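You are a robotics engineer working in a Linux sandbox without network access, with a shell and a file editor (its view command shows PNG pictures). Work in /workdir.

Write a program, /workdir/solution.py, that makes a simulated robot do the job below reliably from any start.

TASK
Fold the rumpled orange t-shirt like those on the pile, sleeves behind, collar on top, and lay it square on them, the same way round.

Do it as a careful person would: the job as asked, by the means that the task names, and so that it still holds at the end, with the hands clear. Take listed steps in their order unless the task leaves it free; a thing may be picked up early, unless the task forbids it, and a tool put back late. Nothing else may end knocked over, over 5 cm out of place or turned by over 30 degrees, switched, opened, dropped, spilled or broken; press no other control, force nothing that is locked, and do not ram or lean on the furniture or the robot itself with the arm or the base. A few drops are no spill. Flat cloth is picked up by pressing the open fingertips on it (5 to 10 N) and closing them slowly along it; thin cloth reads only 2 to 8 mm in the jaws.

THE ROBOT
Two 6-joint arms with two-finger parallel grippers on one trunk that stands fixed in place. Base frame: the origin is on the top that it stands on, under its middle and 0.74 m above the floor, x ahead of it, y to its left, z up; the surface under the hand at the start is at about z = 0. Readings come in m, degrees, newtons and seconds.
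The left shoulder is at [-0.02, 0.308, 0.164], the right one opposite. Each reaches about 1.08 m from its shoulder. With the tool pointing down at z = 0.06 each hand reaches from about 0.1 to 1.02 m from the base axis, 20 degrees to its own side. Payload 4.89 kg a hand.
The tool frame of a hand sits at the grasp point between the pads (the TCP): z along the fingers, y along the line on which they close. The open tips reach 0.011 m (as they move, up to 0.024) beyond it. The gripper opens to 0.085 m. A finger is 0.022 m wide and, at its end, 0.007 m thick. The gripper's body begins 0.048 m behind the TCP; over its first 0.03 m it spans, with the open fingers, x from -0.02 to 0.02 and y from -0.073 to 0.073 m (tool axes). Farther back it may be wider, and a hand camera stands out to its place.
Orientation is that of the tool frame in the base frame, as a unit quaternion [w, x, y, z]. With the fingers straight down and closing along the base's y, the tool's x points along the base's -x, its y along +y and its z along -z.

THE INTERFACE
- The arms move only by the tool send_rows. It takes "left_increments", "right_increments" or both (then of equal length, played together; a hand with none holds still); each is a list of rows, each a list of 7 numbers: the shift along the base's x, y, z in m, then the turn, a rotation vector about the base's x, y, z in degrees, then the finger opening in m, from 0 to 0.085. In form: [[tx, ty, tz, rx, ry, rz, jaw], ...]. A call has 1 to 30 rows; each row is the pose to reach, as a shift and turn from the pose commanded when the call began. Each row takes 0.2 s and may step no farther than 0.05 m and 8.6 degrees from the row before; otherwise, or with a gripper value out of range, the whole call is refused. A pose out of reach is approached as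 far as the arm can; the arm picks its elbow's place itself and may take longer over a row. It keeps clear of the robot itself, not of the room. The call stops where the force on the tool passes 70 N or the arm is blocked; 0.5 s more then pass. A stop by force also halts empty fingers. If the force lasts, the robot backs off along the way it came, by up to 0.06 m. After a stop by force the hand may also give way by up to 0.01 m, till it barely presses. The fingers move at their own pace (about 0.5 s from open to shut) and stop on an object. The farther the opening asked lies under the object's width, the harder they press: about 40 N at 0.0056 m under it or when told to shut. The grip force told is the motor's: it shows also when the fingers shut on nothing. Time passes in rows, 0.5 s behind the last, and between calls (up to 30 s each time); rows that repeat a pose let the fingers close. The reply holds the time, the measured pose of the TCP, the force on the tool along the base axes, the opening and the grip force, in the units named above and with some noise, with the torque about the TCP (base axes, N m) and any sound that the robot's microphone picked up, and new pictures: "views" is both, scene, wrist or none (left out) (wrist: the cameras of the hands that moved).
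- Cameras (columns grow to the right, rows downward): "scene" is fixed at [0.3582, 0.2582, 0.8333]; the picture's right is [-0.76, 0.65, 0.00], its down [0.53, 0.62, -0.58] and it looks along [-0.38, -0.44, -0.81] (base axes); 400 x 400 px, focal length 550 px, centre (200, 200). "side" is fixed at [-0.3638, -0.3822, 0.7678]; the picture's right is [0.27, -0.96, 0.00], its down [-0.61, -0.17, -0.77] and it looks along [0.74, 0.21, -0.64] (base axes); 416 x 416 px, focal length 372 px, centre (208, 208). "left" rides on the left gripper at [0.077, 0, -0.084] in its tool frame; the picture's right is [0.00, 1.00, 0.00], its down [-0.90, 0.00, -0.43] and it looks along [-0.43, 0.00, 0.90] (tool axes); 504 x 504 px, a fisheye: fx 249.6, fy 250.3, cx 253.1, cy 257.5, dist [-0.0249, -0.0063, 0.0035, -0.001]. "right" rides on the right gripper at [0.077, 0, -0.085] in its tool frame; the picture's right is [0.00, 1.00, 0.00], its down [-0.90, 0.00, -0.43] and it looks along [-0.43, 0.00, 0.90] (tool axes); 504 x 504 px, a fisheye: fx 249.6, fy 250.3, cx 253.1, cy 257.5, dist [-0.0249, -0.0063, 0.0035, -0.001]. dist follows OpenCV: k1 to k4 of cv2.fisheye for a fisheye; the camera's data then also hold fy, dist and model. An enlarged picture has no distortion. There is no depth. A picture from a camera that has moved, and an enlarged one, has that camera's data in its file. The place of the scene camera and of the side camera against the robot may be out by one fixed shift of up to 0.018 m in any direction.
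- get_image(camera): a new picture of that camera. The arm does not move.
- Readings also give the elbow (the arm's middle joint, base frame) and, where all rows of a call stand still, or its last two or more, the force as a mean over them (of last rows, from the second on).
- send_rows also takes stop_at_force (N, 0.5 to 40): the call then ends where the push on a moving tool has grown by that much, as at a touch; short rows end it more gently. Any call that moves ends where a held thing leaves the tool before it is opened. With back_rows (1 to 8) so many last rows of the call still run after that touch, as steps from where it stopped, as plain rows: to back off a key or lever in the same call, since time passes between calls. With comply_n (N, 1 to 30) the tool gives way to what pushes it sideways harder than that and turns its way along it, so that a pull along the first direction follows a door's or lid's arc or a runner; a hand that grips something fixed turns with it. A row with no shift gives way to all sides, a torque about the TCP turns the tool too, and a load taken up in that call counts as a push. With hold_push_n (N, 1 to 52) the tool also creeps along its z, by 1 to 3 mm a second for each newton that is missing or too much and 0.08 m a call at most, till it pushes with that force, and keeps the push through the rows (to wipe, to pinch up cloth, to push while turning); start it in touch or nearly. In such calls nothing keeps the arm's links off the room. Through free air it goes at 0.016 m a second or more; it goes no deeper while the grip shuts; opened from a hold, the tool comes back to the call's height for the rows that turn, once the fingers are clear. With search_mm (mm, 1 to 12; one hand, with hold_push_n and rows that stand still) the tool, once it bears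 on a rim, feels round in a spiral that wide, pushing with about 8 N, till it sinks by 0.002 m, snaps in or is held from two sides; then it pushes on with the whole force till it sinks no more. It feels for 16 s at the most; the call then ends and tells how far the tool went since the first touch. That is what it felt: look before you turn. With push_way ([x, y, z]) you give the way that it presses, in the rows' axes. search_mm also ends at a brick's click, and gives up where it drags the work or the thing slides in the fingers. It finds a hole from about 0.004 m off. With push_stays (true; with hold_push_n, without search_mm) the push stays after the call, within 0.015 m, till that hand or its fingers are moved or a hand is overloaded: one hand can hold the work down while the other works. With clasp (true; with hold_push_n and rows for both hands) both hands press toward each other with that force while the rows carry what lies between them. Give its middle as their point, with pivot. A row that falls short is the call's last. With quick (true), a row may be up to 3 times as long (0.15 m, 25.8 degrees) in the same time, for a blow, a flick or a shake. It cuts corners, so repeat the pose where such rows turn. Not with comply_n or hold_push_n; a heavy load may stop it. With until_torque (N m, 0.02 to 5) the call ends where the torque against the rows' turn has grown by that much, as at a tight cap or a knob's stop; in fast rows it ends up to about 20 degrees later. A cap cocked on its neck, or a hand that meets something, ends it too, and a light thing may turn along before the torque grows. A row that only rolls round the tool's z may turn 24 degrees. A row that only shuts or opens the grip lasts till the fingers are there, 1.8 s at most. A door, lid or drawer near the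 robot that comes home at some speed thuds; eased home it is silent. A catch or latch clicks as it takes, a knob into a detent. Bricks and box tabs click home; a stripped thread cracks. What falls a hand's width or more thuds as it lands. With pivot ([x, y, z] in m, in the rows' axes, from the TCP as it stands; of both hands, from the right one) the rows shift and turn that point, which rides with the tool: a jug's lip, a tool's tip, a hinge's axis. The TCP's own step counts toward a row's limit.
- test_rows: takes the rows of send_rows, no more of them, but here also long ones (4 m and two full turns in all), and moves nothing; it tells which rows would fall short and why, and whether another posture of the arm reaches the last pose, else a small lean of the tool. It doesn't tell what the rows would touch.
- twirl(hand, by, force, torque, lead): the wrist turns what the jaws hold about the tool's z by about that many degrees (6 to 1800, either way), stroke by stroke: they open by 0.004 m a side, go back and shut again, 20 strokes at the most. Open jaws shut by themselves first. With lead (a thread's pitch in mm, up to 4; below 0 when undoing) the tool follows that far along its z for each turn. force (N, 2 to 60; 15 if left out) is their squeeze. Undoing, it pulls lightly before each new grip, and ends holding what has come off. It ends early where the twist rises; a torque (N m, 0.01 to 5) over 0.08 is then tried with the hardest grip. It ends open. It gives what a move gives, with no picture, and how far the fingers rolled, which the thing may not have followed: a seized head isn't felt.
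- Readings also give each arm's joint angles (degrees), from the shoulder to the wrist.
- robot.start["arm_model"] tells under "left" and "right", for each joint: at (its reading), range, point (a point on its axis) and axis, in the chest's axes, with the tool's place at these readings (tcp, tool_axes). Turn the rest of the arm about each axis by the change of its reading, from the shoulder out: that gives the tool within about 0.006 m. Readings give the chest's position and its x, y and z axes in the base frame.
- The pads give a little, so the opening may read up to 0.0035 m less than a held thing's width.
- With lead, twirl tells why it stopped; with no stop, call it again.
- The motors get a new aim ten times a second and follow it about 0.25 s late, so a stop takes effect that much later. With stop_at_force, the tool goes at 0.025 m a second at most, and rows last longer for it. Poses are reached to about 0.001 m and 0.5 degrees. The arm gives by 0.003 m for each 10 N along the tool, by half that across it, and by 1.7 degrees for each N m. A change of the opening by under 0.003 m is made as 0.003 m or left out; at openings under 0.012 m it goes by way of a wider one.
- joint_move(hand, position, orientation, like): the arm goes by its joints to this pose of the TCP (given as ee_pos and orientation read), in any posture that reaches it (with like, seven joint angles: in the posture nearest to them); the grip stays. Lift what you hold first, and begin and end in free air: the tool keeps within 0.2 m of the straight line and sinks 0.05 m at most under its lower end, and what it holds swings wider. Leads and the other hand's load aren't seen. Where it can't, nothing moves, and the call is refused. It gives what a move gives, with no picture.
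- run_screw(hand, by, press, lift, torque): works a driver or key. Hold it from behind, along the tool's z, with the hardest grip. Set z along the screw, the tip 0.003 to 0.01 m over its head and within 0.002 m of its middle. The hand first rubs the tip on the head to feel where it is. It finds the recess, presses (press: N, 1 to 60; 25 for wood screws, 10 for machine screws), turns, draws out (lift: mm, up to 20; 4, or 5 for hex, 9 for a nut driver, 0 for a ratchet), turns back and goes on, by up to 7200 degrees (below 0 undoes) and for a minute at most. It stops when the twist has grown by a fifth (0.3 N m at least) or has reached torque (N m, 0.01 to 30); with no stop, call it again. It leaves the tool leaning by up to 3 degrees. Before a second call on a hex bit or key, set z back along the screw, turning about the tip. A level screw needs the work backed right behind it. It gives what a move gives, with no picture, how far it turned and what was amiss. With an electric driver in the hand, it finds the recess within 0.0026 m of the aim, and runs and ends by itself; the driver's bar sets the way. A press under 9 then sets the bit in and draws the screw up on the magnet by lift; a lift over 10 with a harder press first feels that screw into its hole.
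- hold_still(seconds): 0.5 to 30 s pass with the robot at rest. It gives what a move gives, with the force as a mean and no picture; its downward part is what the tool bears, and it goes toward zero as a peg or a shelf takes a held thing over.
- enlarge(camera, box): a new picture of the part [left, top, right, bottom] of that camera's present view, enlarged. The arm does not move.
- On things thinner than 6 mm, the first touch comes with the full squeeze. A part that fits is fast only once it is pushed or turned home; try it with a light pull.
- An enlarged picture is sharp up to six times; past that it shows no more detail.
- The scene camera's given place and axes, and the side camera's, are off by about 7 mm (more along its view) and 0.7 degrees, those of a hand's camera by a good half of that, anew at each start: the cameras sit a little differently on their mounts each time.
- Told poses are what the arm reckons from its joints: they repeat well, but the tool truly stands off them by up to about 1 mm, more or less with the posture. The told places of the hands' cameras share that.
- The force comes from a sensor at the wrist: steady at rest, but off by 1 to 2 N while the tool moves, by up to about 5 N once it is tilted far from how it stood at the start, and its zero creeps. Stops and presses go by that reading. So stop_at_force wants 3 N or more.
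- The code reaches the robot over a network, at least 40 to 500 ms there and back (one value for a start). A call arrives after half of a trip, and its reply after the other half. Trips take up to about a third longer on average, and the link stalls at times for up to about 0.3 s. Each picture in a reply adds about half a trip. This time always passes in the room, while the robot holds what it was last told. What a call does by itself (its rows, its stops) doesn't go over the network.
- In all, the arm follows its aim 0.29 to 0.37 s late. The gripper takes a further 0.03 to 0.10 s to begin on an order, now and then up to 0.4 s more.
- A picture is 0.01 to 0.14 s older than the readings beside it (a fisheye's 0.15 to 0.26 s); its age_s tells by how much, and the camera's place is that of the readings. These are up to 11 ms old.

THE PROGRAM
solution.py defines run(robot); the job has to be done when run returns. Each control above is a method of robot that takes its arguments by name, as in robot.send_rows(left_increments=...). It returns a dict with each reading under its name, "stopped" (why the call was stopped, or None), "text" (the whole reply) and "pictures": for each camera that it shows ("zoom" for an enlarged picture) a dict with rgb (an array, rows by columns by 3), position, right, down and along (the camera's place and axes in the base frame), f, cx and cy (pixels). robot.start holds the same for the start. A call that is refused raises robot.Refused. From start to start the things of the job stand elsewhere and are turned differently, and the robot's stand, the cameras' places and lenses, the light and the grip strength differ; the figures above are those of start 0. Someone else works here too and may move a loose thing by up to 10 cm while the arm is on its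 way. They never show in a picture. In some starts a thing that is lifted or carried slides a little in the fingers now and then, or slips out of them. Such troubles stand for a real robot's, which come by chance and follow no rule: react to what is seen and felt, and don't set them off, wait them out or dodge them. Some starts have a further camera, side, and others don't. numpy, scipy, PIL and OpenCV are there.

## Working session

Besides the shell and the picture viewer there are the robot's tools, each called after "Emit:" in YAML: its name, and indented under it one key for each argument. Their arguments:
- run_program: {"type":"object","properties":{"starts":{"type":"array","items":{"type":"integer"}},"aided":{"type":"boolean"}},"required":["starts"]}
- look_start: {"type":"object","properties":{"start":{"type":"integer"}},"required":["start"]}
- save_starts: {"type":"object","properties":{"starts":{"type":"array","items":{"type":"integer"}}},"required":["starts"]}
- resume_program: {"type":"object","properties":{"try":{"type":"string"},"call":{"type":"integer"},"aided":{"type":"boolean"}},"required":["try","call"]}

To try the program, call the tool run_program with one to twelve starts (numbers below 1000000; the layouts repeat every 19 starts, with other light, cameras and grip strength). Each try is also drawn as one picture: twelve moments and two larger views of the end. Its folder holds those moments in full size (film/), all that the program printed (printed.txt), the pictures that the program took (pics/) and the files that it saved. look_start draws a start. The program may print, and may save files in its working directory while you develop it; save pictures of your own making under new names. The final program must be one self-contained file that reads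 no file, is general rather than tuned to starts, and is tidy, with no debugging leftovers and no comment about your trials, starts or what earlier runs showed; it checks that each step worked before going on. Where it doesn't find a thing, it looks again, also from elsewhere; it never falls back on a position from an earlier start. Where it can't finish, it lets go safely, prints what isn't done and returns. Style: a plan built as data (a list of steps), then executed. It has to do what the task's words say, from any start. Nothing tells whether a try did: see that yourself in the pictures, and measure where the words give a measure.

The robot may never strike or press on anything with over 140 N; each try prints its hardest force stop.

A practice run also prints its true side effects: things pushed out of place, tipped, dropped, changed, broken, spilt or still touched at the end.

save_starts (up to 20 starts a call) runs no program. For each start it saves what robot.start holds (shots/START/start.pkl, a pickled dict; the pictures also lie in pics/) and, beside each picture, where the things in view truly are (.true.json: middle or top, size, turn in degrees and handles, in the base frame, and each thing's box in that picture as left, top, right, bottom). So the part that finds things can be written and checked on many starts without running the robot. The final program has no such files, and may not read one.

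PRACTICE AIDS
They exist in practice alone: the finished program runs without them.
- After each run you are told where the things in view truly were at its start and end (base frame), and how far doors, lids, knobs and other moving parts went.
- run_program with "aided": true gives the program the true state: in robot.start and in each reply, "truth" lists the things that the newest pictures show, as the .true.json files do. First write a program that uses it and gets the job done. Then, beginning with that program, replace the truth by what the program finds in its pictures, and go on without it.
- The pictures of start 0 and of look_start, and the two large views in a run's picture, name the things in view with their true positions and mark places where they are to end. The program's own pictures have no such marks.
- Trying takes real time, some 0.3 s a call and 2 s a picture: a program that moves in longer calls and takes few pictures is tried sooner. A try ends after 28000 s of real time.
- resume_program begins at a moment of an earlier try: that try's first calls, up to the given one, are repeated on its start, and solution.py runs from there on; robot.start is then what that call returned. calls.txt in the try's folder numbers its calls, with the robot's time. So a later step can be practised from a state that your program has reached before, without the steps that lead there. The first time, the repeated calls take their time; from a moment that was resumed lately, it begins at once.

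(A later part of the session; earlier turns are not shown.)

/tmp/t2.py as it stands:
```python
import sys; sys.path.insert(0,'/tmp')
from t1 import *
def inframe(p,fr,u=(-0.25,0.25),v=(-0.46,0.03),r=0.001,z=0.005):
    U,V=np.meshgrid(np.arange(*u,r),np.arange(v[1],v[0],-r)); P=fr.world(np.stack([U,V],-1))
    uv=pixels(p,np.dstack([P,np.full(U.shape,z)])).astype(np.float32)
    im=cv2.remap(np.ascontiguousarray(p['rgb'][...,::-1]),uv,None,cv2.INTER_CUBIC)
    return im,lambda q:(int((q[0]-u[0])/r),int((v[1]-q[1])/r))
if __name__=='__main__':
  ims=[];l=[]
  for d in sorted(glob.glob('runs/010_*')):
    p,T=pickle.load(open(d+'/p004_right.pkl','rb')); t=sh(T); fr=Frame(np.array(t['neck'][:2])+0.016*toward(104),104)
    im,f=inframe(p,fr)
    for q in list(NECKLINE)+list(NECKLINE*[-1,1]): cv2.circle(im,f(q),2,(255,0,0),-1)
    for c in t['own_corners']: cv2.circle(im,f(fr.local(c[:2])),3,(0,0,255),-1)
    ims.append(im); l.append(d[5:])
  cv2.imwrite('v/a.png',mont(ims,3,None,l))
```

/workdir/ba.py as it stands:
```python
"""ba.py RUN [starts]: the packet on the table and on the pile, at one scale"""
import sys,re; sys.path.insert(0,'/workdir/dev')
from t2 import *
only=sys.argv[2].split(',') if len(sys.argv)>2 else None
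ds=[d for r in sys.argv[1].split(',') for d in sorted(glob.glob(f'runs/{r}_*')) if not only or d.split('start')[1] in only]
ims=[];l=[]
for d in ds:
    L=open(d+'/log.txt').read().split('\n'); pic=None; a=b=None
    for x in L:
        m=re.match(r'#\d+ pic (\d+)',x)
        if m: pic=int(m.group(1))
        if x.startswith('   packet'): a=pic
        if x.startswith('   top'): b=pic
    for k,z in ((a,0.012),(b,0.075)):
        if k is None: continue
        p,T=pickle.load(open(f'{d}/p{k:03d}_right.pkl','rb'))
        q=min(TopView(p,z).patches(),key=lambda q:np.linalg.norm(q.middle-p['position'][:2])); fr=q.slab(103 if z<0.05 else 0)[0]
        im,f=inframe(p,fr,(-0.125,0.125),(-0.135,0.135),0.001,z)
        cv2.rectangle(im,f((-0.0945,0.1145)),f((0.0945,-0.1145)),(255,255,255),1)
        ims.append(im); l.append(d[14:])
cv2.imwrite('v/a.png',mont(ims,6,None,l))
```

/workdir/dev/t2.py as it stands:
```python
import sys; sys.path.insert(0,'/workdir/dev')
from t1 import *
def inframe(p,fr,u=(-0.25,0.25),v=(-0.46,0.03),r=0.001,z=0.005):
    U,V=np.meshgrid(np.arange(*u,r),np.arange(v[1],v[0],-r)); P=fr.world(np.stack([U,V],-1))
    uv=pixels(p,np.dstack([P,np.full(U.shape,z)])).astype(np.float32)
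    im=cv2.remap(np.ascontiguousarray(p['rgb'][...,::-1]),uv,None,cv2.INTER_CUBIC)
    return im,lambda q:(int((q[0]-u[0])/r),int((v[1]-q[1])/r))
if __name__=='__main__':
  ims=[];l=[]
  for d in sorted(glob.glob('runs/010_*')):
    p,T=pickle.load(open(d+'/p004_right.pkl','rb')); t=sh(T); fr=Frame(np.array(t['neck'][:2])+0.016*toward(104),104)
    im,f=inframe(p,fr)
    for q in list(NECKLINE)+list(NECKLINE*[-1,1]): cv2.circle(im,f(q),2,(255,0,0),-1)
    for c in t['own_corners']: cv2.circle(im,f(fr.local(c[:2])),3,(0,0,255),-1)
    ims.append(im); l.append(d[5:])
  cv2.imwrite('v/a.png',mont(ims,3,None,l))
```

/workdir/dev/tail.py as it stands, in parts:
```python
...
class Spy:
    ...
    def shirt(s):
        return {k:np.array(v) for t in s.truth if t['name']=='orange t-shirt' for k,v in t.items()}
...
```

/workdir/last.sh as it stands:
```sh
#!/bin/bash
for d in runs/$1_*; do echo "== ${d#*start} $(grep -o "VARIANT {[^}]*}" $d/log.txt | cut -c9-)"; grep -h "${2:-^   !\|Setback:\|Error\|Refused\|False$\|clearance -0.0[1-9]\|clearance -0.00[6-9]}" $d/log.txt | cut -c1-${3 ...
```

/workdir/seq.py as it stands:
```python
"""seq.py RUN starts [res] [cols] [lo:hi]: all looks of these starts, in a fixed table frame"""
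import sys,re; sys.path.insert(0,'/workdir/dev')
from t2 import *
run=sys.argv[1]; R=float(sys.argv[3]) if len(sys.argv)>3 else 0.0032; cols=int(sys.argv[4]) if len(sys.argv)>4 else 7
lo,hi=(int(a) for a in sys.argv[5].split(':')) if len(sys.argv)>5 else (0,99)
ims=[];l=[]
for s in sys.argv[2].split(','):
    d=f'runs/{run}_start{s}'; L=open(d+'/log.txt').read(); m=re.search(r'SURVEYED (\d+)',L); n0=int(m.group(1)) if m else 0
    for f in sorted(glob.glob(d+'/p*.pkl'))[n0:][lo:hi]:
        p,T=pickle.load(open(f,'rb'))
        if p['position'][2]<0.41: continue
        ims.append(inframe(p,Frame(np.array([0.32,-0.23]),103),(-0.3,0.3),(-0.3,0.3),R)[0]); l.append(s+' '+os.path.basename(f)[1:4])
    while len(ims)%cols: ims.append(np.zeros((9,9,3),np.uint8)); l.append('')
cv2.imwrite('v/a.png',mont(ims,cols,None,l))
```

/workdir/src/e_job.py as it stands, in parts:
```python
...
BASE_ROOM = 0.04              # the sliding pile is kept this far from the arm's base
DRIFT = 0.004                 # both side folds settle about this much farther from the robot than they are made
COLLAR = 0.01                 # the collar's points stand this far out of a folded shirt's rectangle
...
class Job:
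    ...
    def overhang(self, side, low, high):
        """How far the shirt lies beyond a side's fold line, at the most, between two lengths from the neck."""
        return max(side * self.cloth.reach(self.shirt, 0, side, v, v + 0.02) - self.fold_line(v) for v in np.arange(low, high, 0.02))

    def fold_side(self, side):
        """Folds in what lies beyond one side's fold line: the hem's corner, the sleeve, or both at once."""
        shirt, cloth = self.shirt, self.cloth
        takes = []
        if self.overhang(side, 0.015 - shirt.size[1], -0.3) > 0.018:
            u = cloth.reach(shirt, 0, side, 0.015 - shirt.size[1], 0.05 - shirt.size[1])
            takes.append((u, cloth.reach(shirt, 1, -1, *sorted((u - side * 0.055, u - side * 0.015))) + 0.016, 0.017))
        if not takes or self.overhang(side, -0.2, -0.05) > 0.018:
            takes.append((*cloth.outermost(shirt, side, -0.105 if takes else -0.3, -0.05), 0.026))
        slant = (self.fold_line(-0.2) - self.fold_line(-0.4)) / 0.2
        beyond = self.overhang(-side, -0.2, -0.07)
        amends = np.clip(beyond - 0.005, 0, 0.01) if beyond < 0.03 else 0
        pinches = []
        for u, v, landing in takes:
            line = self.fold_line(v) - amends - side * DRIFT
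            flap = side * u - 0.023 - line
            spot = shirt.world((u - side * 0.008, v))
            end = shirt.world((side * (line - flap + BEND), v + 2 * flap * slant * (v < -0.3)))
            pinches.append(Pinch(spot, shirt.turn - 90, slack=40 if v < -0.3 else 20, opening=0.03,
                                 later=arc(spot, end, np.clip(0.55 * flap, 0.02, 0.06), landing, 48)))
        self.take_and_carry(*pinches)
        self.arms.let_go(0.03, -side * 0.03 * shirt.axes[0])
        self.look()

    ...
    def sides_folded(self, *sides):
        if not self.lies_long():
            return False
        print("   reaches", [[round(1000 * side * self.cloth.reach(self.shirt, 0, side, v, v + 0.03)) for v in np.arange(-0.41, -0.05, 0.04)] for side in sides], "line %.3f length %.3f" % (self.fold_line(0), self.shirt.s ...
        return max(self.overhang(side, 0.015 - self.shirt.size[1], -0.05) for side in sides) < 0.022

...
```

```bash
cd /workdir; ./last.sh 036 '^   !\|Setback:\|Error\|Refused\|False$\|clearance -0.0[1-9]\|Not done\|   top\|   packet\|   home' 130 | grep -v "stops so far"; python3 ba.py 036
```

```text
== 171 
   packet [ 0.003 -0.127] 3.9 [0.18  0.219] 0.95
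   packet [ 0.004 -0.126] 4.0 [0.179 0.219] 0.96
   top [-0.095 -0.11 ] [0.1   0.117] bulge 0.005 pile [0.089 0.106] print [0.012 0.024]
   home [ 0.003 -0.004] -1
== 172 
   packet [-0.002 -0.123] 1.0 [0.178 0.215] 0.95
   packet [-0.002 -0.122] 1.2 [0.177 0.216] 0.95
   top [-0.09  -0.112] [0.1   0.115] bulge 0.008 pile [0.086 0.103] print [0.009 0.01 ]
   home [-0.001  0.003] 0
== 173 
   packet [-0.002 -0.125] 2.6 [0.181 0.212] 0.95
   packet [-0.001 -0.122] 2.6 [0.182 0.211] 0.95
   top [-0.094 -0.11 ] [0.092 0.114] bulge 0.011 pile [0.087 0.103] print [-0.006  0.01 ]
   home [0.    0.006] 2
== 174 
   packet [-0.002 -0.123] 2.5 [0.171 0.219] 0.96
   packet [-0.001 -0.12 ] 2.5 [0.171 0.218] 0.96
   top [-0.098 -0.112] [0.09  0.116] bulge 0.006 pile [0.089 0.105] print [-0.     0.016]
   home [ 0.001 -0.   ] 0
== 175 
STEP fold the near side in False
STEP fold the near side in False
STEP fold the near side in False
STEP spread it face down False
STEP shake the shirt out False
STEP spread it face down False
STEP spread it face down False
   packet [-0.002 -0.121] 5.1 [0.177 0.221] 0.96
   packet [-0.001 -0.12 ] 5.2 [0.177 0.221] 0.96
   top [-0.091 -0.113] [0.098 0.118] bulge 0.006 pile [0.089 0.105] print [0.005 0.025]
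   home [ 0.002 -0.009] -1
== 176 
   packet [ 0.003 -0.123] 2.6 [0.174 0.222] 0.96
   packet [ 0.003 -0.122] 2.6 [0.174 0.22 ] 0.96
   top [-0.098 -0.11 ] [0.086 0.126] bulge 0.010 pile [0.089 0.105] print [0.002 0.024]
   home [ 0.001 -0.004] 1
== 177 
   packet [-0.002 -0.12 ] -0.0 [0.178 0.214] 0.96
   packet [-0.004 -0.117] -0.3 [0.178 0.214] 0.96
   top [-0.094 -0.109] [0.091 0.119] bulge 0.010 pile [0.086 0.103] print [-0.01   0.015]
   home [ 0.001 -0.002] 0
== 178 
   packet [-0.008 -0.125] 0.8 [0.176 0.212] 0.96
   packet [-0.007 -0.124] 1.0 [0.176 0.212] 0.96
   top [-0.094 -0.112] [0.089 0.118] bulge 0.012 pile [0.087 0.103] print [0.001 0.01 ]
   home [-0.    -0.013] 0
== 179 
STEP fold the near side in False
STEP spread it face down False
   packet [ 0.001 -0.127] -0.2 [0.192 0.212] 0.95
   packet [ 0.001 -0.126] -0.3 [0.191 0.213] 0.95
   top [-0.096 -0.111] [0.093 0.121] bulge 0.011 pile [0.088 0.104] print [-0.002  0.015]
   home [0.003 0.003] 0
== 180 
   packet [-0.002 -0.117] 4.0 [0.176 0.216] 0.95
   packet [-0.002 -0.116] 4.2 [0.175 0.216] 0.95
   top [-0.091 -0.109] [0.094 0.12 ] bulge 0.007 pile [0.087 0.103] print [0.004 0.017]
   home [-0.001  0.006] 0
== 181 
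   packet [-0.003 -0.118] 3.2 [0.164 0.214] 0.96
   packet [-0.003 -0.117] 3.3 [0.164 0.215] 0.95
   top [-0.093 -0.113] [0.088 0.114] bulge 0.009 pile [0.087 0.103] print [0.001 0.008]
   home [0.002 0.008] -2
== 182 
   packet [-0.    -0.127] 1.2 [0.176 0.219] 0.95
   packet [-0.    -0.125] 1.3 [0.177 0.217] 0.95
   top [-0.1   -0.123] [0.097 0.117] bulge 0.013 pile [0.088 0.104] print [-0.006  0.007]
   home [ 0.002 -0.008] 2
```

View /workdir/v/a.png

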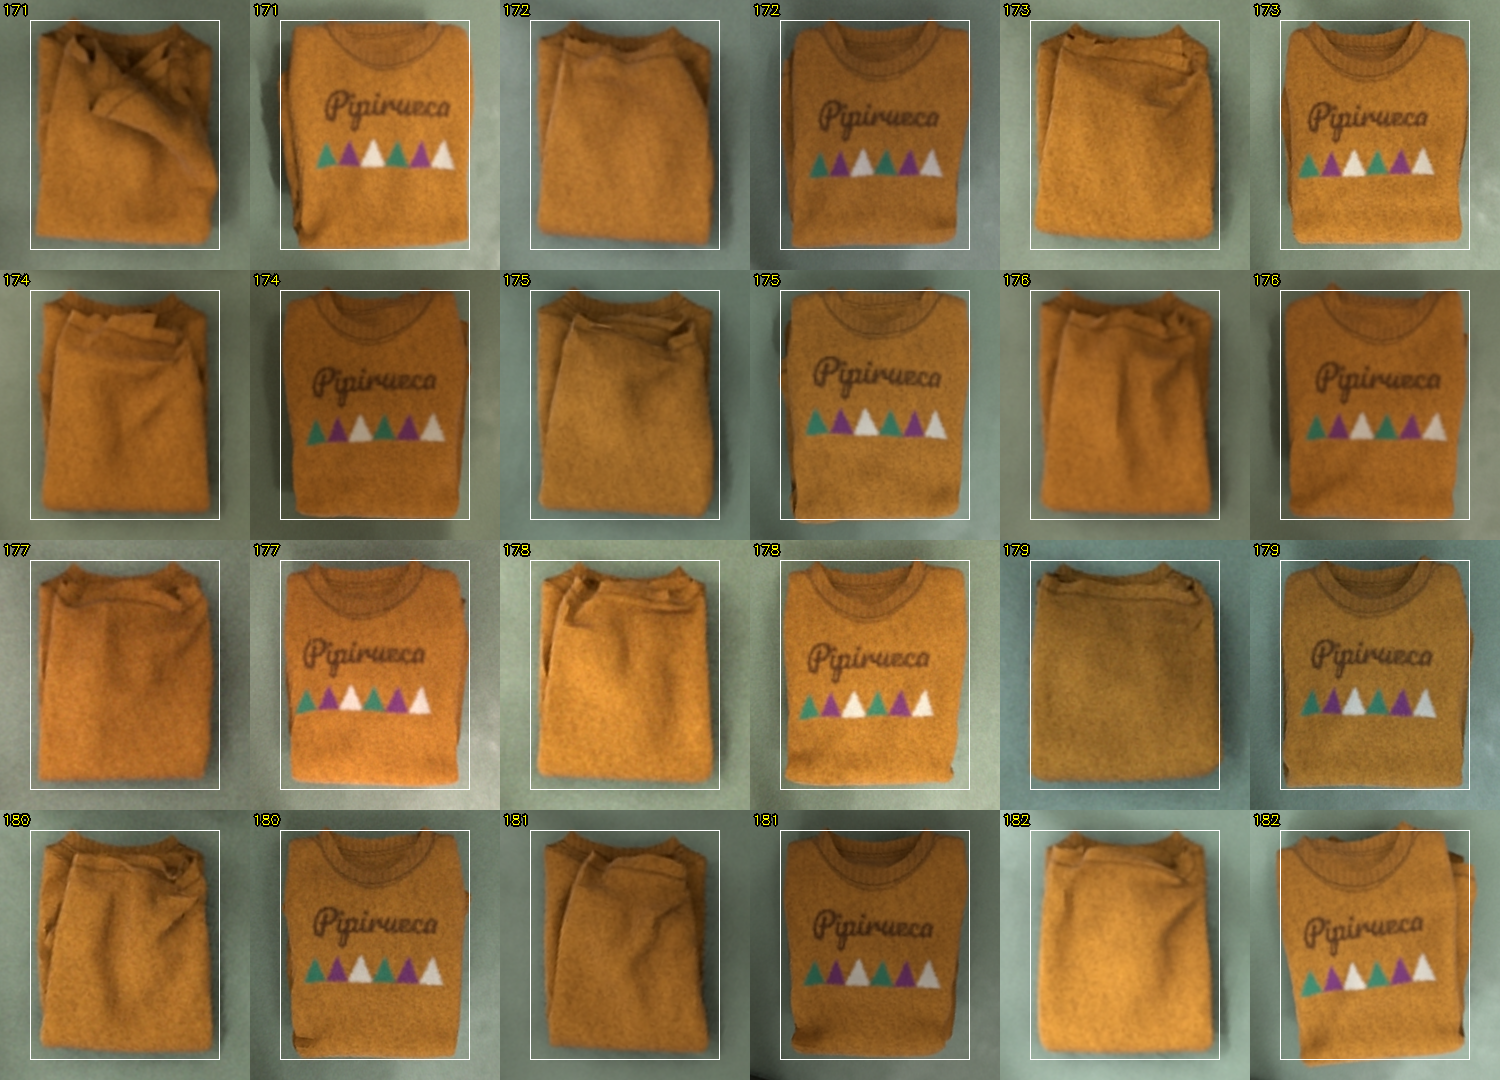

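```bash
cd /workdir; cp v/a.png v/b.png; for s in 175 179; do grep -n "reaches\|STEP" runs/036_start$s/log.txt | cut -c1-170| head -14; done; for d in runs/036_*; do echo "$d $(grep '   reaches' $d/log.txt | tail -1)"; done; python3 seq.py 036 175,179 0.0028 7 9:16
```

```text
9:STEP survey the table and the pile True
11:STEP make room on the table True
48:STEP shake the shirt out True
59:STEP spread it face down True
69:   reaches [[72, 78, 80, 80, 82, 82, 82, 83, 84]] line 0.089 length 0.435
70:STEP fold the far side in True
80:   reaches [[86, 95, 99, 102, 102, 100, 97, 94, 92], [73, 78, 77, 77, 79, 79, 78, 79, 81]] line 0.089 length 0.437
81:STEP fold the near side in False
84:   reaches [[73, 78, 78, 78, 79, 79, 78, 79, 81]] line 0.089 length 0.437
94:   reaches [[116, 117, 116, 116, 114, 110, 104, 99, 97], [50, 57, 59, 62, 66, 69, 70, 74, 78]] line 0.089 length 0.441
95:STEP fold the near side in False
98:   reaches [[50, 57, 59, 62, 66, 69, 71, 74, 78]] line 0.089 length 0.442
107:   reaches [[90, 101, 106, 108, 109, 108, 105, 115, 109], [62, 67, 68, 69, 72, 73, 73, 76, 80]] line 0.089 length 0.435
108:STEP fold the near side in False
11:STEP survey the table and the pile True
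13:STEP make room on the table True
40:STEP shake the shirt out True
50:STEP spread it face down True
60:   reaches [[81, 83, 86, 87, 89, 88, 87, 87, 87]] line 0.088 length 0.441
61:STEP fold the far side in True
71:   reaches [[60, 69, 74, 80, 84, 86, 88, 91, 92], [100, 99, 99, 98, 97, 95, 92, 92, 90]] line 0.088 length 0.446
72:STEP fold the near side in False
75:   reaches [[100, 99, 99, 98, 97, 95, 92, 91, 90]] line 0.088 length 0.446
76:STEP make room on the table True
114:STEP shake the shirt out True
124:STEP spread it face down False
127:STEP make room on the table True
165:STEP shake the shirt out True
runs/036_start171    reaches [[79, 84, 86, 88, 88, 88, 87, 90, 89], [63, 68, 76, 79, 81, 81, 81, 83, 86]] line 0.089 length 0.433
runs/036_start172    reaches [[71, 76, 81, 85, 86, 87, 88, 90, 91], [61, 65, 73, 79, 79, 79, 78, 81, 86]] line 0.087 length 0.424
runs/036_start173    reaches [[61, 70, 75, 81, 84, 86, 88, 90, 92], [82, 83, 86, 86, 86, 86, 84, 84, 83]] line 0.087 length 0.429
runs/036_start174    reaches [[62, 69, 75, 80, 83, 85, 85, 87, 86], [64, 68, 73, 75, 77, 79, 80, 83, 86]] line 0.088 length 0.430
runs/036_start175    reaches [[69, 74, 80, 85, 87, 89, 90, 91, 91], [59, 65, 75, 79, 80, 80, 83, 83, 85]] line 0.089 length 0.433
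runs/036_start176    reaches [[49, 57, 64, 69, 73, 76, 77, 79, 81], [87, 89, 90, 90, 90, 89, 88, 90, 93]] line 0.088 length 0.435
runs/036_start177    reaches [[66, 72, 78, 83, 86, 87, 87, 88, 88], [86, 85, 86, 85, 85, 83, 80, 79, 79]] line 0.086 length 0.428
runs/036_start178    reaches [[67, 75, 80, 84, 88, 90, 91, 91, 91], [71, 76, 79, 80, 80, 79, 76, 76, 78]] line 0.087 length 0.431
runs/036_start179    reaches [[80, 83, 85, 86, 87, 86, 86, 87, 86], [88, 89, 90, 91, 92, 92, 90, 90, 90]] line 0.088 length 0.436
runs/036_start180    reaches [[52, 60, 68, 74, 79, 83, 85, 88, 87], [87, 87, 89, 88, 85, 83, 80, 81, 83]] line 0.087 length 0.430
runs/036_start181    reaches [[38, 48, 58, 63, 68, 71, 75, 79, 80], [77, 82, 85, 88, 88, 85, 82, 83, 85]] line 0.087 length 0.426
runs/036_start182    reaches [[71, 75, 81, 84, 85, 85, 84, 85, 86], [79, 84, 86, 85, 84, 81, 79, 79, 80]] line 0.088 length 0.434
```

View /workdir/v/a.png

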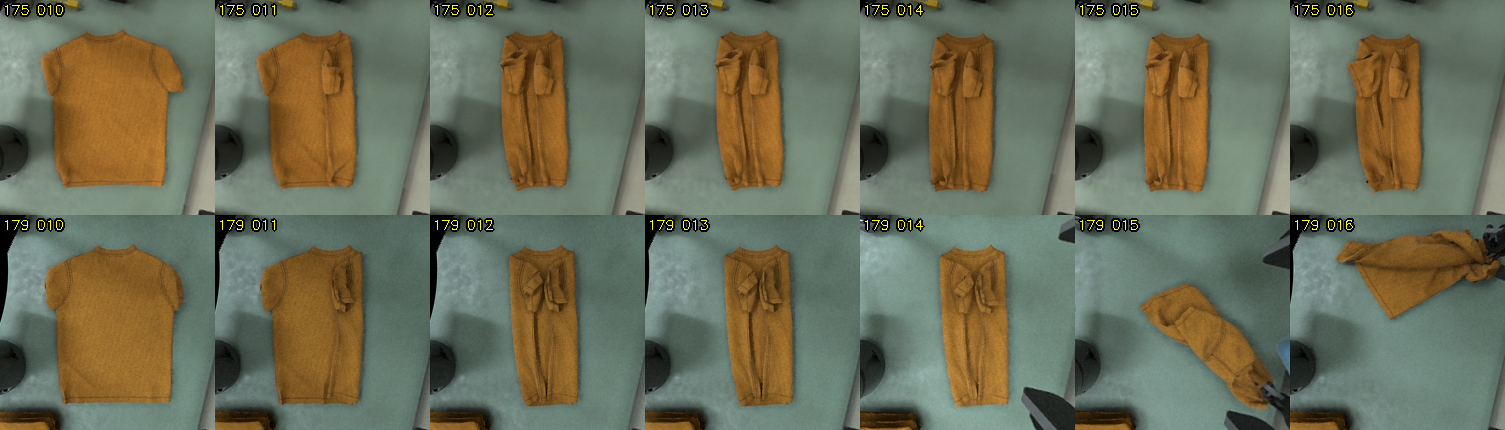

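```bash
cd /workdir; for d in runs/036_* runs/035_start15[24] runs/035_start160; do echo "== $d"; awk '/STEP slide the pile out to both hands True/{f=1;next} /   top/{f=0} f' $d/log.txt | grep '^#' | grep -v pic | sed 's/real=[0-9]* cpu=[0-9.]* //' | sed -n '2,6p' | cut -c1-150; done
```

```text
== runs/036_start171
#90 t=234.7 n=4 L [0.406, -0.224, 0.028] F[-0.7, 0.3, 7.3] w0.0504 g2.2 R [0.265, -0.254, 0.028] F[-2.1, 0.4, 7.5] w0.0504 g1.9 
#91 t=237.0 n=1 L [0.407, -0.224, 0.03] F[0.0, -0.1, 11.3] w0.004 g35.2 R [0.266, -0.253, 0.031] F[0.0, 0.9, 14.9] w0.0072 g35.4 
#92 t=238.8 n=1 L [0.406, -0.224, 0.028] F[0.1, -1.8, 3.9] w0.05 g0.1 
#93 t=240.4 n=2 L [0.402, -0.218, 0.031] F[0.2, -0.6, 2.0] w0.05 g0.3 
#94 t=242.2 n=4 L [0.402, -0.219, 0.027] F[-0.7, 0.3, 10.7] w0.0508 g2.5 
== runs/036_start172
#84 t=211.0 n=4 L [0.4, -0.225, 0.028] F[-1.0, -0.8, 8.1] w0.0504 g1.4 R [0.26, -0.249, 0.027] F[-2.4, 0.8, 9.1] w0.0508 g2.4 
#85 t=216.9 n=1 L [0.401, -0.224, 0.03] F[-1.4, 0.0, 11.7] w0.0084 g9.1 R [0.261, -0.249, 0.03] F[-0.4, 1.0, 15.0] w0.0076 g15.1 
#86 t=224.1 n=30 L [0.412, -0.383, 0.23] F[0.9, -0.2, 0.4] w0.008 g5.8 R [0.446, -0.525, 0.23] F[-0.7, 0.4, 0.0] w0.0067 g12.3 
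#87 t=227.2 n=11 L [0.278, -0.426, 0.1] F[1.9, -0.5, 1.7] w0.0076 g5.9 R [0.305, -0.565, 0.104] F[-0.1, 0.4, 0.9] w0.0067 g12.4 
#88 t=230.2 n=10 L [0.251, -0.43, 0.173] F[1.4, -0.8, 0.2] w0.0273 g0.0 R [0.281, -0.572, 0.177] F[-1.3, -0.6, -0.3] w0.0265 g0.1 
== runs/036_start173
#88 t=199.5 n=4 L [0.429, -0.213, 0.027] F[-0.8, 1.4, 8.0] w0.0503 g1.4 R [0.286, -0.249, 0.028] F[-1.0, 0.1, 6.1] w0.0503 g1.0 
#89 t=201.1 n=1 L [0.429, -0.213, 0.03] F[0.0, 1.2, 11.3] w0.0077 g15.1 R [0.286, -0.249, 0.031] F[-0.8, -0.9, 12.0] w0.0083 g15.1 
#90 t=208.0 n=30 L [0.429, -0.378, 0.224] F[-0.7, -0.3, -0.6] w0.0068 g12.9 R [0.478, -0.519, 0.225] F[-0.1, 0.4, -0.5] w0.0077 g13.0 
#91 t=210.7 n=10 L [0.299, -0.426, 0.103] F[0.7, 1.3, 2.3] w0.0068 g13.0 R [0.339, -0.567, 0.104] F[0.3, 0.6, 0.6] w0.0077 g13.4 
#92 t=213.5 n=10 L [0.276, -0.433, 0.175] F[0.0, 3.3, 0.9] w0.0287 g0.2 R [0.314, -0.577, 0.18] F[-0.4, -0.5, -0.8] w0.0269 g0.1 
== runs/036_start174
#83 t=184.2 n=4 L [0.407, -0.23, 0.026] F[0.4, 1.1, 9.3] w0.0504 g2.1 R [0.273, -0.266, 0.028] F[-0.2, -0.1, 7.2] w0.0508 g1.5 
#84 t=185.7 n=1 L [0.409, -0.23, 0.03] F[1.3, 1.8, 14.2] w0.0059 g43.6 R [0.274, -0.266, 0.031] F[-0.8, 0.1, 14.9] w0.0055 g43.5 
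#85 t=192.6 n=30 L [0.456, -0.427, 0.229] F[0.0, -1.3, 1.4] w0.0053 g43.8 R [0.435, -0.568, 0.233] F[0.6, 0.1, -0.4] w0.0053 g43.9 
#86 t=195.4 n=11 L [0.316, -0.406, 0.1] F[2.2, -0.8, 0.6] w0.0053 g43.4 R [0.283, -0.542, 0.104] F[2.2, -0.5, 1.3] w0.0053 g43.0 
#87 t=198.4 n=11 L [0.29, -0.398, 0.171] F[0.4, 0.7, -2.2] w0.0275 g0.1 R [0.256, -0.533, 0.179] F[0.2, 0.5, -1.6] w0.0275 g0.1 
== runs/036_start175
#312 t=769.6 n=4 L [0.422, -0.223, 0.026] F[-1.2, 1.3, 9.0] w0.0508 g2.5 R [0.282, -0.25, 0.028] F[0.3, -1.2, 6.2] w0.0504 g0.5 
#313 t=775.5 n=1 L [0.423, -0.223, 0.028] F[-0.1, 0.5, 13.5] w0.0064 g17.6 R [0.283, -0.25, 0.03] F[-0.3, 0.1, 14.6] w0.0072 g10.9 
#314 t=782.8 n=30 L [0.441, -0.396, 0.232] F[0.6, -0.3, -1.0] w0.0052 g30.3 R [0.448, -0.541, 0.234] F[0.8, -0.7, 1.4] w0.0068 g8.5 
#315 t=785.9 n=11 L [0.297, -0.406, 0.1] F[0.6, 0.3, 0.6] w0.0052 g29.7 R [0.298, -0.55, 0.104] F[0.8, 0.1, 1.6] w0.0068 g8.6 
#316 t=788.9 n=10 L [0.27, -0.405, 0.173] F[-0.6, 0.3, -0.7] w0.0291 g0.0 R [0.271, -0.548, 0.179] F[0.8, -0.1, 0.6] w0.0291 g0.0 
== runs/036_start176
#81 t=231.5 n=4 L [0.412, -0.209, 0.027] F[0.7, 0.3, 7.3] w0.0503 g1.2 R [0.276, -0.254, 0.028] F[-0.2, -0.7, 6.0] w0.05 g0.7 
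#82 t=233.8 n=1 L [0.412, -0.209, 0.028] F[0.2, 0.5, 11.3] w0.0072 g14.4 R [0.277, -0.253, 0.031] F[-0.6, 0.2, 12.0] w0.0068 g19.1 
#83 t=241.3 n=30 L [0.446, -0.414, 0.228] F[-0.4, -0.2, 0.7] w0.0061 g10.9 R [0.423, -0.555, 0.229] F[0.7, -0.1, 0.2] w0.0055 g15.7 
#84 t=244.8 n=11 L [0.316, -0.39, 0.103] F[2.5, -1.5, 2.2] w0.0047 g23.9 R [0.278, -0.524, 0.104] F[0.7, 0.0, 0.9] w0.0055 g16.3 
#85 t=248.3 n=11 L [0.292, -0.381, 0.175] F[2.4, 0.1, 1.2] w0.0268 g0.0 R [0.252, -0.514, 0.18] F[0.8, -1.1, 0.1] w0.0268 g0.0 
== runs/036_start177
#88 t=207.2 n=4 L [0.411, -0.216, 0.028] F[-1.1, 0.5, 8.0] w0.0512 g1.8 R [0.273, -0.253, 0.028] F[-0.1, -1.1, 5.6] w0.0505 g1.3 
#89 t=209.0 n=1 L [0.411, -0.216, 0.031] F[-0.4, 1.2, 12.6] w0.0063 g20.1 R [0.274, -0.252, 0.031] F[0.9, 2.0, 14.3] w0.0079 g16.3 
#90 t=216.0 n=30 L [0.43, -0.389, 0.211] F[0.0, -1.1, -0.7] w0.0059 g19.6 R [0.454, -0.532, 0.215] F[-0.2, -0.1, -0.3] w0.0073 g14.6 
#91 t=218.5 n=9 L [0.302, -0.415, 0.103] F[2.0, 0.0, 2.7] w0.0059 g19.6 R [0.323, -0.556, 0.105] F[0.4, -0.4, 0.7] w0.0073 g14.9 
#92 t=221.6 n=11 L [0.278, -0.421, 0.176] F[-0.8, -0.3, 0.5] w0.0271 g0.0 R [0.296, -0.561, 0.18] F[-0.9, -0.8, -0.1] w0.0267 g0.0 
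== runs/036_start178
#80 t=220.4 n=4 L [0.395, -0.225, 0.026] F[-1.3, 0.5, 11.5] w0.0512 g3.2 R [0.253, -0.255, 0.028] F[-1.8, 0.7, 6.7] w0.05 g1.2 
#81 t=222.2 n=1 L [0.395, -0.225, 0.03] F[-1.1, 0.7, 15.0] w0.0068 g43.2 R [0.254, -0.255, 0.031] F[-1.3, 0.6, 14.5] w0.0064 g43.4 
#82 t=229.9 n=30 L [0.44, -0.392, 0.219] F[0.6, -1.5, -0.8] w0.006 g44.2 R [0.45, -0.54, 0.223] F[0.1, 1.0, -0.1] w0.0056 g44.0 
#83 t=233.2 n=10 L [0.308, -0.404, 0.1] F[2.3, -1.0, 0.9] w0.006 g43.9 R [0.308, -0.549, 0.104] F[0.6, 0.5, 1.7] w0.006 g43.4 
#84 t=236.4 n=10 L [0.28, -0.406, 0.174] F[0.1, -0.6, -2.8] w0.0268 g0.0 R [0.281, -0.55, 0.18] F[0.1, 1.1, -0.3] w0.0268 g0.1 
== runs/036_start179
#185 t=453.4 n=4 L [0.429, -0.209, 0.026] F[-1.5, 0.4, 8.3] w0.0507 g2.5 R [0.274, -0.251, 0.028] F[-1.0, 0.7, 7.3] w0.0503 g1.8 
#186 t=455.8 n=1 L [0.43, -0.21, 0.03] F[-2.1, 1.1, 13.6] w0.0084 g18.5 R [0.275, -0.25, 0.031] F[0.6, 1.6, 14.6] w0.008 g20.8 
#187 t=463.1 n=30 L [0.435, -0.384, 0.223] F[0.5, -0.3, -0.6] w0.0076 g16.4 R [0.472, -0.541, 0.225] F[0.9, 1.0, -0.6] w0.0068 g17.7 
#188 t=466.1 n=10 L [0.3, -0.416, 0.102] F[-0.4, -0.5, 1.7] w0.0076 g16.4 R [0.328, -0.574, 0.104] F[1.9, 1.3, 0.4] w0.0068 g17.9 
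#189 t=469.1 n=10 L [0.273, -0.424, 0.176] F[-2.6, 0.4, 0.1] w0.0293 g0.0 R [0.302, -0.581, 0.18] F[0.2, 0.0, -1.3] w0.0293 g0.1 
== runs/036_start180
#81 t=195.4 n=4 L [0.404, -0.218, 0.027] F[-0.6, -0.1, 8.4] w0.0513 g1.8 R [0.27, -0.26, 0.028] F[0.0, 0.7, 6.0] w0.0504 g1.5 
#82 t=197.4 n=1 L [0.405, -0.218, 0.029] F[0.9, 1.0, 14.5] w0.0073 g22.1 R [0.271, -0.26, 0.031] F[-0.7, 0.2, 11.7] w0.0077 g24.2 
#83 t=204.5 n=30 L [0.41, -0.399, 0.219] F[0.8, -0.3, -1.0] w0.0059 g18.5 R [0.438, -0.539, 0.223] F[0.0, 0.4, -0.5] w0.0068 g22.1 
#84 t=207.3 n=10 L [0.281, -0.434, 0.101] F[2.6, -1.7, 2.5] w0.0055 g17.2 R [0.305, -0.571, 0.104] F[1.5, 0.8, 0.2] w0.0068 g22.2 
#85 t=210.5 n=11 L [0.256, -0.438, 0.172] F[3.3, -3.3, 1.1] w0.0288 g0.2 R [0.279, -0.578, 0.179] F[1.5, 0.5, -0.3] w0.0293 g0.0 
== runs/036_start181
#84 t=203.9 n=4 L [0.404, -0.206, 0.025] F[-1.5, 1.3, 10.0] w0.0513 g2.3 R [0.277, -0.245, 0.028] F[-1.6, -0.1, 7.5] w0.0505 g1.4 
#85 t=209.8 n=1 L [0.404, -0.207, 0.028] F[-1.5, 2.1, 14.7] w0.0067 g37.2 R [0.278, -0.245, 0.031] F[0.4, 1.7, 14.0] w0.0075 g12.0 
#86 t=216.9 n=30 L [0.398, -0.373, 0.228] F[-0.4, -0.8, -1.1] w0.0061 g33.0 R [0.442, -0.498, 0.231] F[-0.1, 0.6, 0.6] w0.0072 g10.3 
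#87 t=219.9 n=11 L [0.269, -0.431, 0.096] F[1.5, 0.0, 2.0] w0.0061 g32.3 R [0.304, -0.555, 0.104] F[0.2, 0.8, 1.7] w0.0072 g10.6 
#88 t=222.8 n=10 L [0.243, -0.442, 0.169] F[0.0, -0.4, -1.5] w0.0287 g0.1 R [0.279, -0.563, 0.179] F[-0.5, 0.5, -0.3] w0.0293 g0.0 
== runs/036_start182
#79 t=191.3 n=4 L [0.388, -0.221, 0.026] F[-1.8, 0.7, 8.4] w0.0513 g2.2 R [0.254, -0.263, 0.029] F[-1.1, 0.3, 6.3] w0.0504 g1.0 
#80 t=193.6 n=1 L [0.389, -0.22, 0.029] F[-0.1, 1.6, 12.6] w0.0072 g25.6 R [0.255, -0.263, 0.032] F[-1.1, 1.7, 12.1] w0.0063 g29.6 
#81 t=200.8 n=30 L [0.41, -0.362, 0.243] F[0.6, -1.4, -0.1] w0.0063 g24.0 R [0.47, -0.497, 0.247] F[-0.4, 1.6, 0.5] w0.006 g30.6 
#82 t=204.2 n=12 L [0.268, -0.438, 0.099] F[0.4, -0.3, 0.9] w0.0063 g22.4 R [0.32, -0.57, 0.105] F[-0.2, 1.1, 0.9] w0.006 g29.9 
#83 t=207.2 n=10 L [0.243, -0.448, 0.172] F[-0.7, -1.3, -0.5] w0.0279 g0.0 R [0.295, -0.579, 0.179] F[-0.5, 0.4, -0.6] w0.0276 g0.0 
== runs/035_start152
#78 t=190.7 n=4 L [0.395, -0.199, 0.027] F[-1.4, -0.1, 8.3] w0.0504 g1.8 R [0.259, -0.24, 0.028] F[-0.5, -0.1, 6.5] w0.0504 g0.7 
#79 t=196.4 n=1 L [0.395, -0.2, 0.03] F[-0.4, 0.4, 13.1] w0.0085 g13.4 R [0.26, -0.239, 0.03] F[-1.1, 0.8, 12.5] w0.0071 g24.7 
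#80 t=203.5 n=30 L [0.457, -0.414, 0.229] F[0.2, -1.4, 0.6] w0.0076 g10.5 R [0.427, -0.56, 0.232] F[0.1, 0.9, 0.0] w0.0053 g35.7 
#81 t=206.4 n=11 L [0.32, -0.389, 0.102] F[0.6, -1.3, 2.0] w0.0071 g9.0 R [0.28, -0.526, 0.105] F[1.4, 0.1, 1.5] w0.0055 g35.2 
#82 t=209.4 n=11 L [0.296, -0.379, 0.173] F[-0.1, -0.2, -0.2] w0.0271 g0.1 R [0.253, -0.515, 0.18] F[0.2, 0.2, -0.2] w0.0271 g0.0 
== runs/035_start154
#94 t=232.0 n=4 L [0.412, -0.223, 0.028] F[0.1, 0.9, 6.3] w0.0504 g1.4 R [0.263, -0.253, 0.029] F[-2.4, -0.5, 8.1] w0.0508 g1.2 
#95 t=238.0 n=1 L [0.412, -0.223, 0.03] F[-0.1, 1.1, 10.9] w0.0085 g8.8 R [0.264, -0.253, 0.032] F[-1.8, 1.4, 14.4] w0.008 g26.8 
#96 t=245.1 n=30 L [0.431, -0.374, 0.225] F[0.2, -1.4, -0.7] w0.0076 g7.0 R [0.48, -0.522, 0.226] F[-0.3, 0.4, -0.3] w0.0069 g26.9 
#97 t=249.1 n=10 L [0.302, -0.418, 0.102] F[0.8, -0.1, 2.4] w0.008 g7.2 R [0.342, -0.567, 0.104] F[0.2, 0.3, 1.5] w0.0069 g26.7 
#98 t=253.0 n=10 L [0.276, -0.428, 0.177] F[-0.9, 0.7, 0.2] w0.0269 g0.1 R [0.317, -0.577, 0.18] F[-1.2, -0.9, -0.5] w0.0269 g0.1 
== runs/035_start160
#81 t=189.8 n=4 L [0.434, -0.211, 0.026] F[-0.3, 0.4, 6.8] w0.0501 g1.1 R [0.282, -0.255, 0.027] F[-0.8, -0.3, 8.0] w0.0513 g0.6 
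#82 t=195.6 n=1 L [0.435, -0.212, 0.029] F[0.5, 1.3, 12.4] w0.0069 g17.9 R [0.282, -0.254, 0.03] F[1.2, 2.3, 11.9] w0.0069 g27.9 
#83 t=202.6 n=30 L [0.435, -0.38, 0.224] F[0.2, -0.2, -0.1] w0.006 g15.3 R [0.474, -0.535, 0.226] F[0.4, 0.0, 0.9] w0.0063 g26.7 
#84 t=205.4 n=10 L [0.304, -0.415, 0.102] F[1.5, 0.0, 0.9] w0.006 g15.2 R [0.334, -0.57, 0.105] F[0.7, 0.4, 0.9] w0.0063 g26.5 
#85 t=208.3 n=10 L [0.278, -0.422, 0.176] F[0.1, 0.6, 0.2] w0.0276 g0.1 R [0.308, -0.577, 0.18] F[0.1, -0.1, 0.3] w0.0273 g0.1 
```

View /workdir/runs/036_start182/film.png

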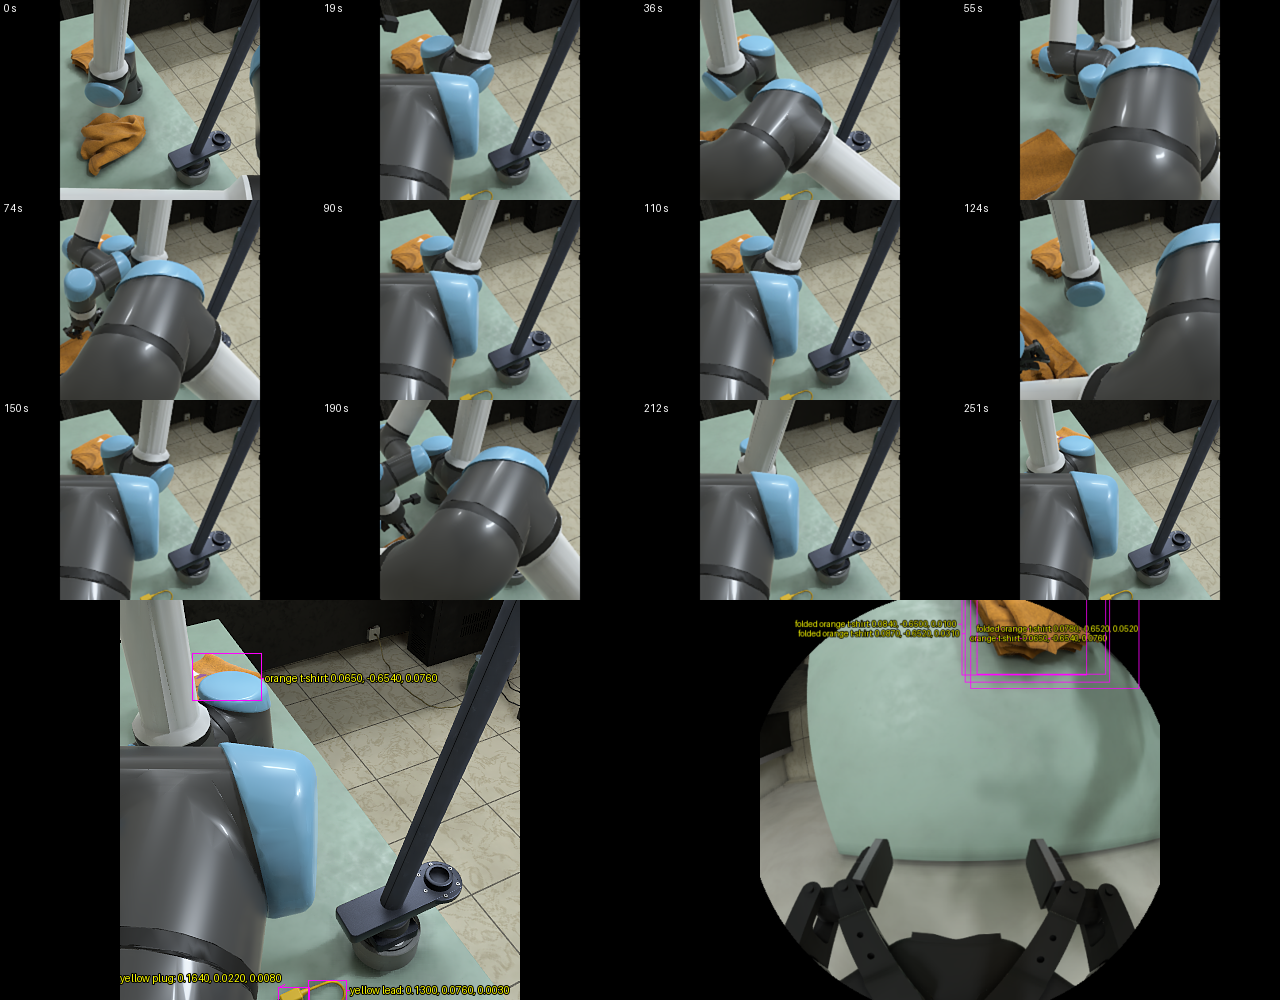

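```bash
cd /workdir; cat dev/e21.py var.sh cmp.py; grep MARK runs/036_start182/log.txt runs/036_start171/log.txt; python3 - <<'E'
p='src/e_job.py'; s=open(p).read()
def rep(a,b):
    global s
    assert s.count(a)==1,(a,s.count(a)); s=s.replace(a,b)
rep('DRIFT = 0.004  ','DRIFT = 0.003  ')
rep('''    def fold_side(self, side):''','''    def loose_parts(self, side):
        """Whether the hem's corner, and whether the sleeve, is still to be folded in on one side."""
        return self.overhang(side, 0.015 - self.shirt.size[1], -0.2) > 0.034, self.overhang(side, -0.2, -0.05) > 0.022

    def fold_side(self, side):''')
rep('''        takes = []
        if self.overhang(side, 0.015 - shirt.size[1], -0.3) > 0.018:
''','''        takes, (corner, sleeve) = [], self.loose_parts(side)
        if corner:
''')
rep('if not takes or self.overhang(side, -0.2, -0.05) > 0.018:','if sleeve or not corner:')
rep('flap = side * u - 0.023 - line','flap = max(side * u - line - 0.023, 0.6 * (side * u - line))')
rep('return max(self.overhang(side, 0.015 - self.shirt.size[1], -0.05) for side in sides) < 0.022','return not any(any(self.loose_parts(side)) for side in sides)')
open(p,'w').write(s)
E
python3 st.py 036 3,4,5,6 171,172,181,182 0.0015
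```

```text
def profile(j):
    a=j.pile.turn-90
    j.arms.travel({"right":Way(at(j.pile.origin+0.14*toward(a),0.15),a,-44*toward(a),WIDE_OPEN)}); j.robot.snap('right')

def stack_r(self,first=0.05,last=0.021,zend=0.02,lean=0,mode=0,opening=0.05,inset=0.012,force=10,thinnest=0.0045,pics=True,uin=0.018,rel=[(0,0.0005,0.03)],sweep=0.008):
    arms, packet, pile = self.arms, self.packet, self.pile
    snap=lambda: pics and self.robot.snap('right')
    length, turn = packet.size[1], nearest_turn(pile.turn + 180 - packet.turn, 0)
    first, last = pile.size[1] / 2 + first, last - pile.size[1] / 2
    pinches = []
    for side in (-1, 1):
        u = self.cloth.reach(packet, 0, side, 0.015 - length / 2, 0.045 - length / 2) - side * uin
        v = self.cloth.reach(packet, 1, -1, u - side * 0.006 - 0.01, u - side * 0.006 + 0.01) + inset
        lift = [Way(at(packet.world((u, v + length * share)), z), 0)
                for share, z in ((0.12, 0.09), (0.5, 0.18), (0.9, length + 0.03), (0.9, length + PILE_HEIGHT + 0.035))]
        lay = [Way(at(pile.world((-u, first + (last - first) * share)), PILE_HEIGHT + z), turn, speed=speed,liked=tuple(lean*share*pile.axes[1]))
               for share, z, speed in ((0, length + 0.035, SPEED), (0.04, length - 0.01, 0.1), (0.5, 0.55 * length, 0.1),
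                                       (0.9, zend+0.02, 0.1), (1, zend, 0.1))]
        pinches.append(Pinch(packet.world((u, v)), packet.turn, slack=6, height=0.005, opening=opening, force=force, thinnest=thinnest, later=lift + lay))
    p=by_hand(*pinches)
    arms.pinch(p,self.cloth.middle)
    arms.carry({h:q.later for h,q in p.items()}); snap()
    P={h:arms.pose(h) for h in HANDS}; print([(q.tip.round(3),q.lean.round()) for q in P.values()])
    arms.holding={}
    arms.move({h:[Way(q.tip+at(-d*pile.axes[1],z),jaw=w,liked=tuple(q.lean),speed=sp) for d,z,w,sp in rel] for h,q in P.items()}); snap()
    P={h:arms.pose(h) for h in HANDS};  print([(q.tip.round(3),q.lean.round()) for q in P.values()])
    arms.move({hand: [Way(pose.tip + at(sweep*pile.axes[1], 0.07), liked=tuple(pose.lean / 2))] for hand, pose in P.items()})

def trial(robot,fake=False):
    j=robot.restore()
    j.look(spot=j.packet.origin); j.is_packet()
    try: stack_r(j,**ARGS)
    except Setback as e: print('SETBACK',e)
    j.look_at_stack(); j.lies_square(); profile(j)
ARGS=dict(zend=0.024,rel=[(0.004,0.001,0.016,0.015),(0.010,0.003,0.028,0.02),(0.030,0.006,0.028,0.04)],sweep=0.0)
#!/bin/bash
# var.sh 'dict args'
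cd /workdir; sed -i '/^ARGS=/d' dev/e21.py; echo "ARGS=dict($1)" >> dev/e21.py; ./mk.sh e21 runs/030_start144/state_7.pkl; python3 -c "import ast;ast.parse(open('solution.py').read())"; date
"""cmp.py RUN,RUN: top view and profile of resumed tries"""
import sys; sys.path.insert(0,'/workdir/dev')
from t2 import *
rows=[]
for r in sys.argv[1].split(','):
    d=glob.glob(f'runs/{r}_*')[0]; fs=sorted(glob.glob(d+'/pics/*right.png'))
    p,T=pickle.load(open(sorted(glob.glob(d+'/p*right.pkl'))[-1],'rb')); P=[t for t in T or [] if 'folded' in t['name']]
    t=max(P,key=lambda t:t['centre'][2]); fr=Frame(np.array(t['centre'][:2]),t['yaw']+90)
    im,f=inframe(p,fr,(-0.14,0.14),(-0.14,0.14),0.0008,0.082); cv2.rectangle(im,f((-0.0945,0.1145)),f((0.0945,-0.1145)),(255,255,255),1)
    im=cv2.resize(im,(350,350)); cv2.putText(im,r,(3,14),0,0.5,(0,255,255))
    t=sh(T); print(r,'neck',fr.local(t['neck'][:2]).round(3),'top',t['top_z'],'corners',fr.local(np.array(t['corners'])[:,:2]).round(3).ravel())
    prof=cv2.resize(cv2.imread(fs[-1])[120:300,100:404],(591,350),interpolation=cv2.INTER_CUBIC)
    rel=cv2.resize(cv2.imread(fs[-3])[190:370,160:340],(350,350),interpolation=cv2.INTER_CUBIC)
    rows.append(np.hstack([im,prof,rel]))
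cv2.imwrite('v/a.png',np.vstack(rows))
runs/036_start182/log.txt:MARK 0 call 10
runs/036_start182/log.txt:MARK 1 call 10
runs/036_start182/log.txt:MARK 2 call 33
runs/036_start182/log.txt:MARK 3 call 41
runs/036_start182/log.txt:MARK 4 call 49
runs/036_start182/log.txt:MARK 5 call 57
runs/036_start182/log.txt:MARK 6 call 65
runs/036_start182/log.txt:MARK 7 call 77
runs/036_start182/log.txt:MARK 8 call 85
runs/036_start182/log.txt:MARK 9 call 97
runs/036_start182/log.txt:MARK 10 call 98
runs/036_start171/log.txt:MARK 0 call 8
runs/036_start171/log.txt:MARK 1 call 8
runs/036_start171/log.txt:MARK 2 call 32
runs/036_start171/log.txt:MARK 3 call 40
runs/036_start171/log.txt:MARK 4 call 56
runs/036_start171/log.txt:MARK 5 call 64
runs/036_start171/log.txt:MARK 6 call 76
runs/036_start171/log.txt:MARK 7 call 88
runs/036_start171/log.txt:MARK 8 call 100
runs/036_start171/log.txt:MARK 9 call 110
runs/036_start171/log.txt:MARK 10 call 111
```

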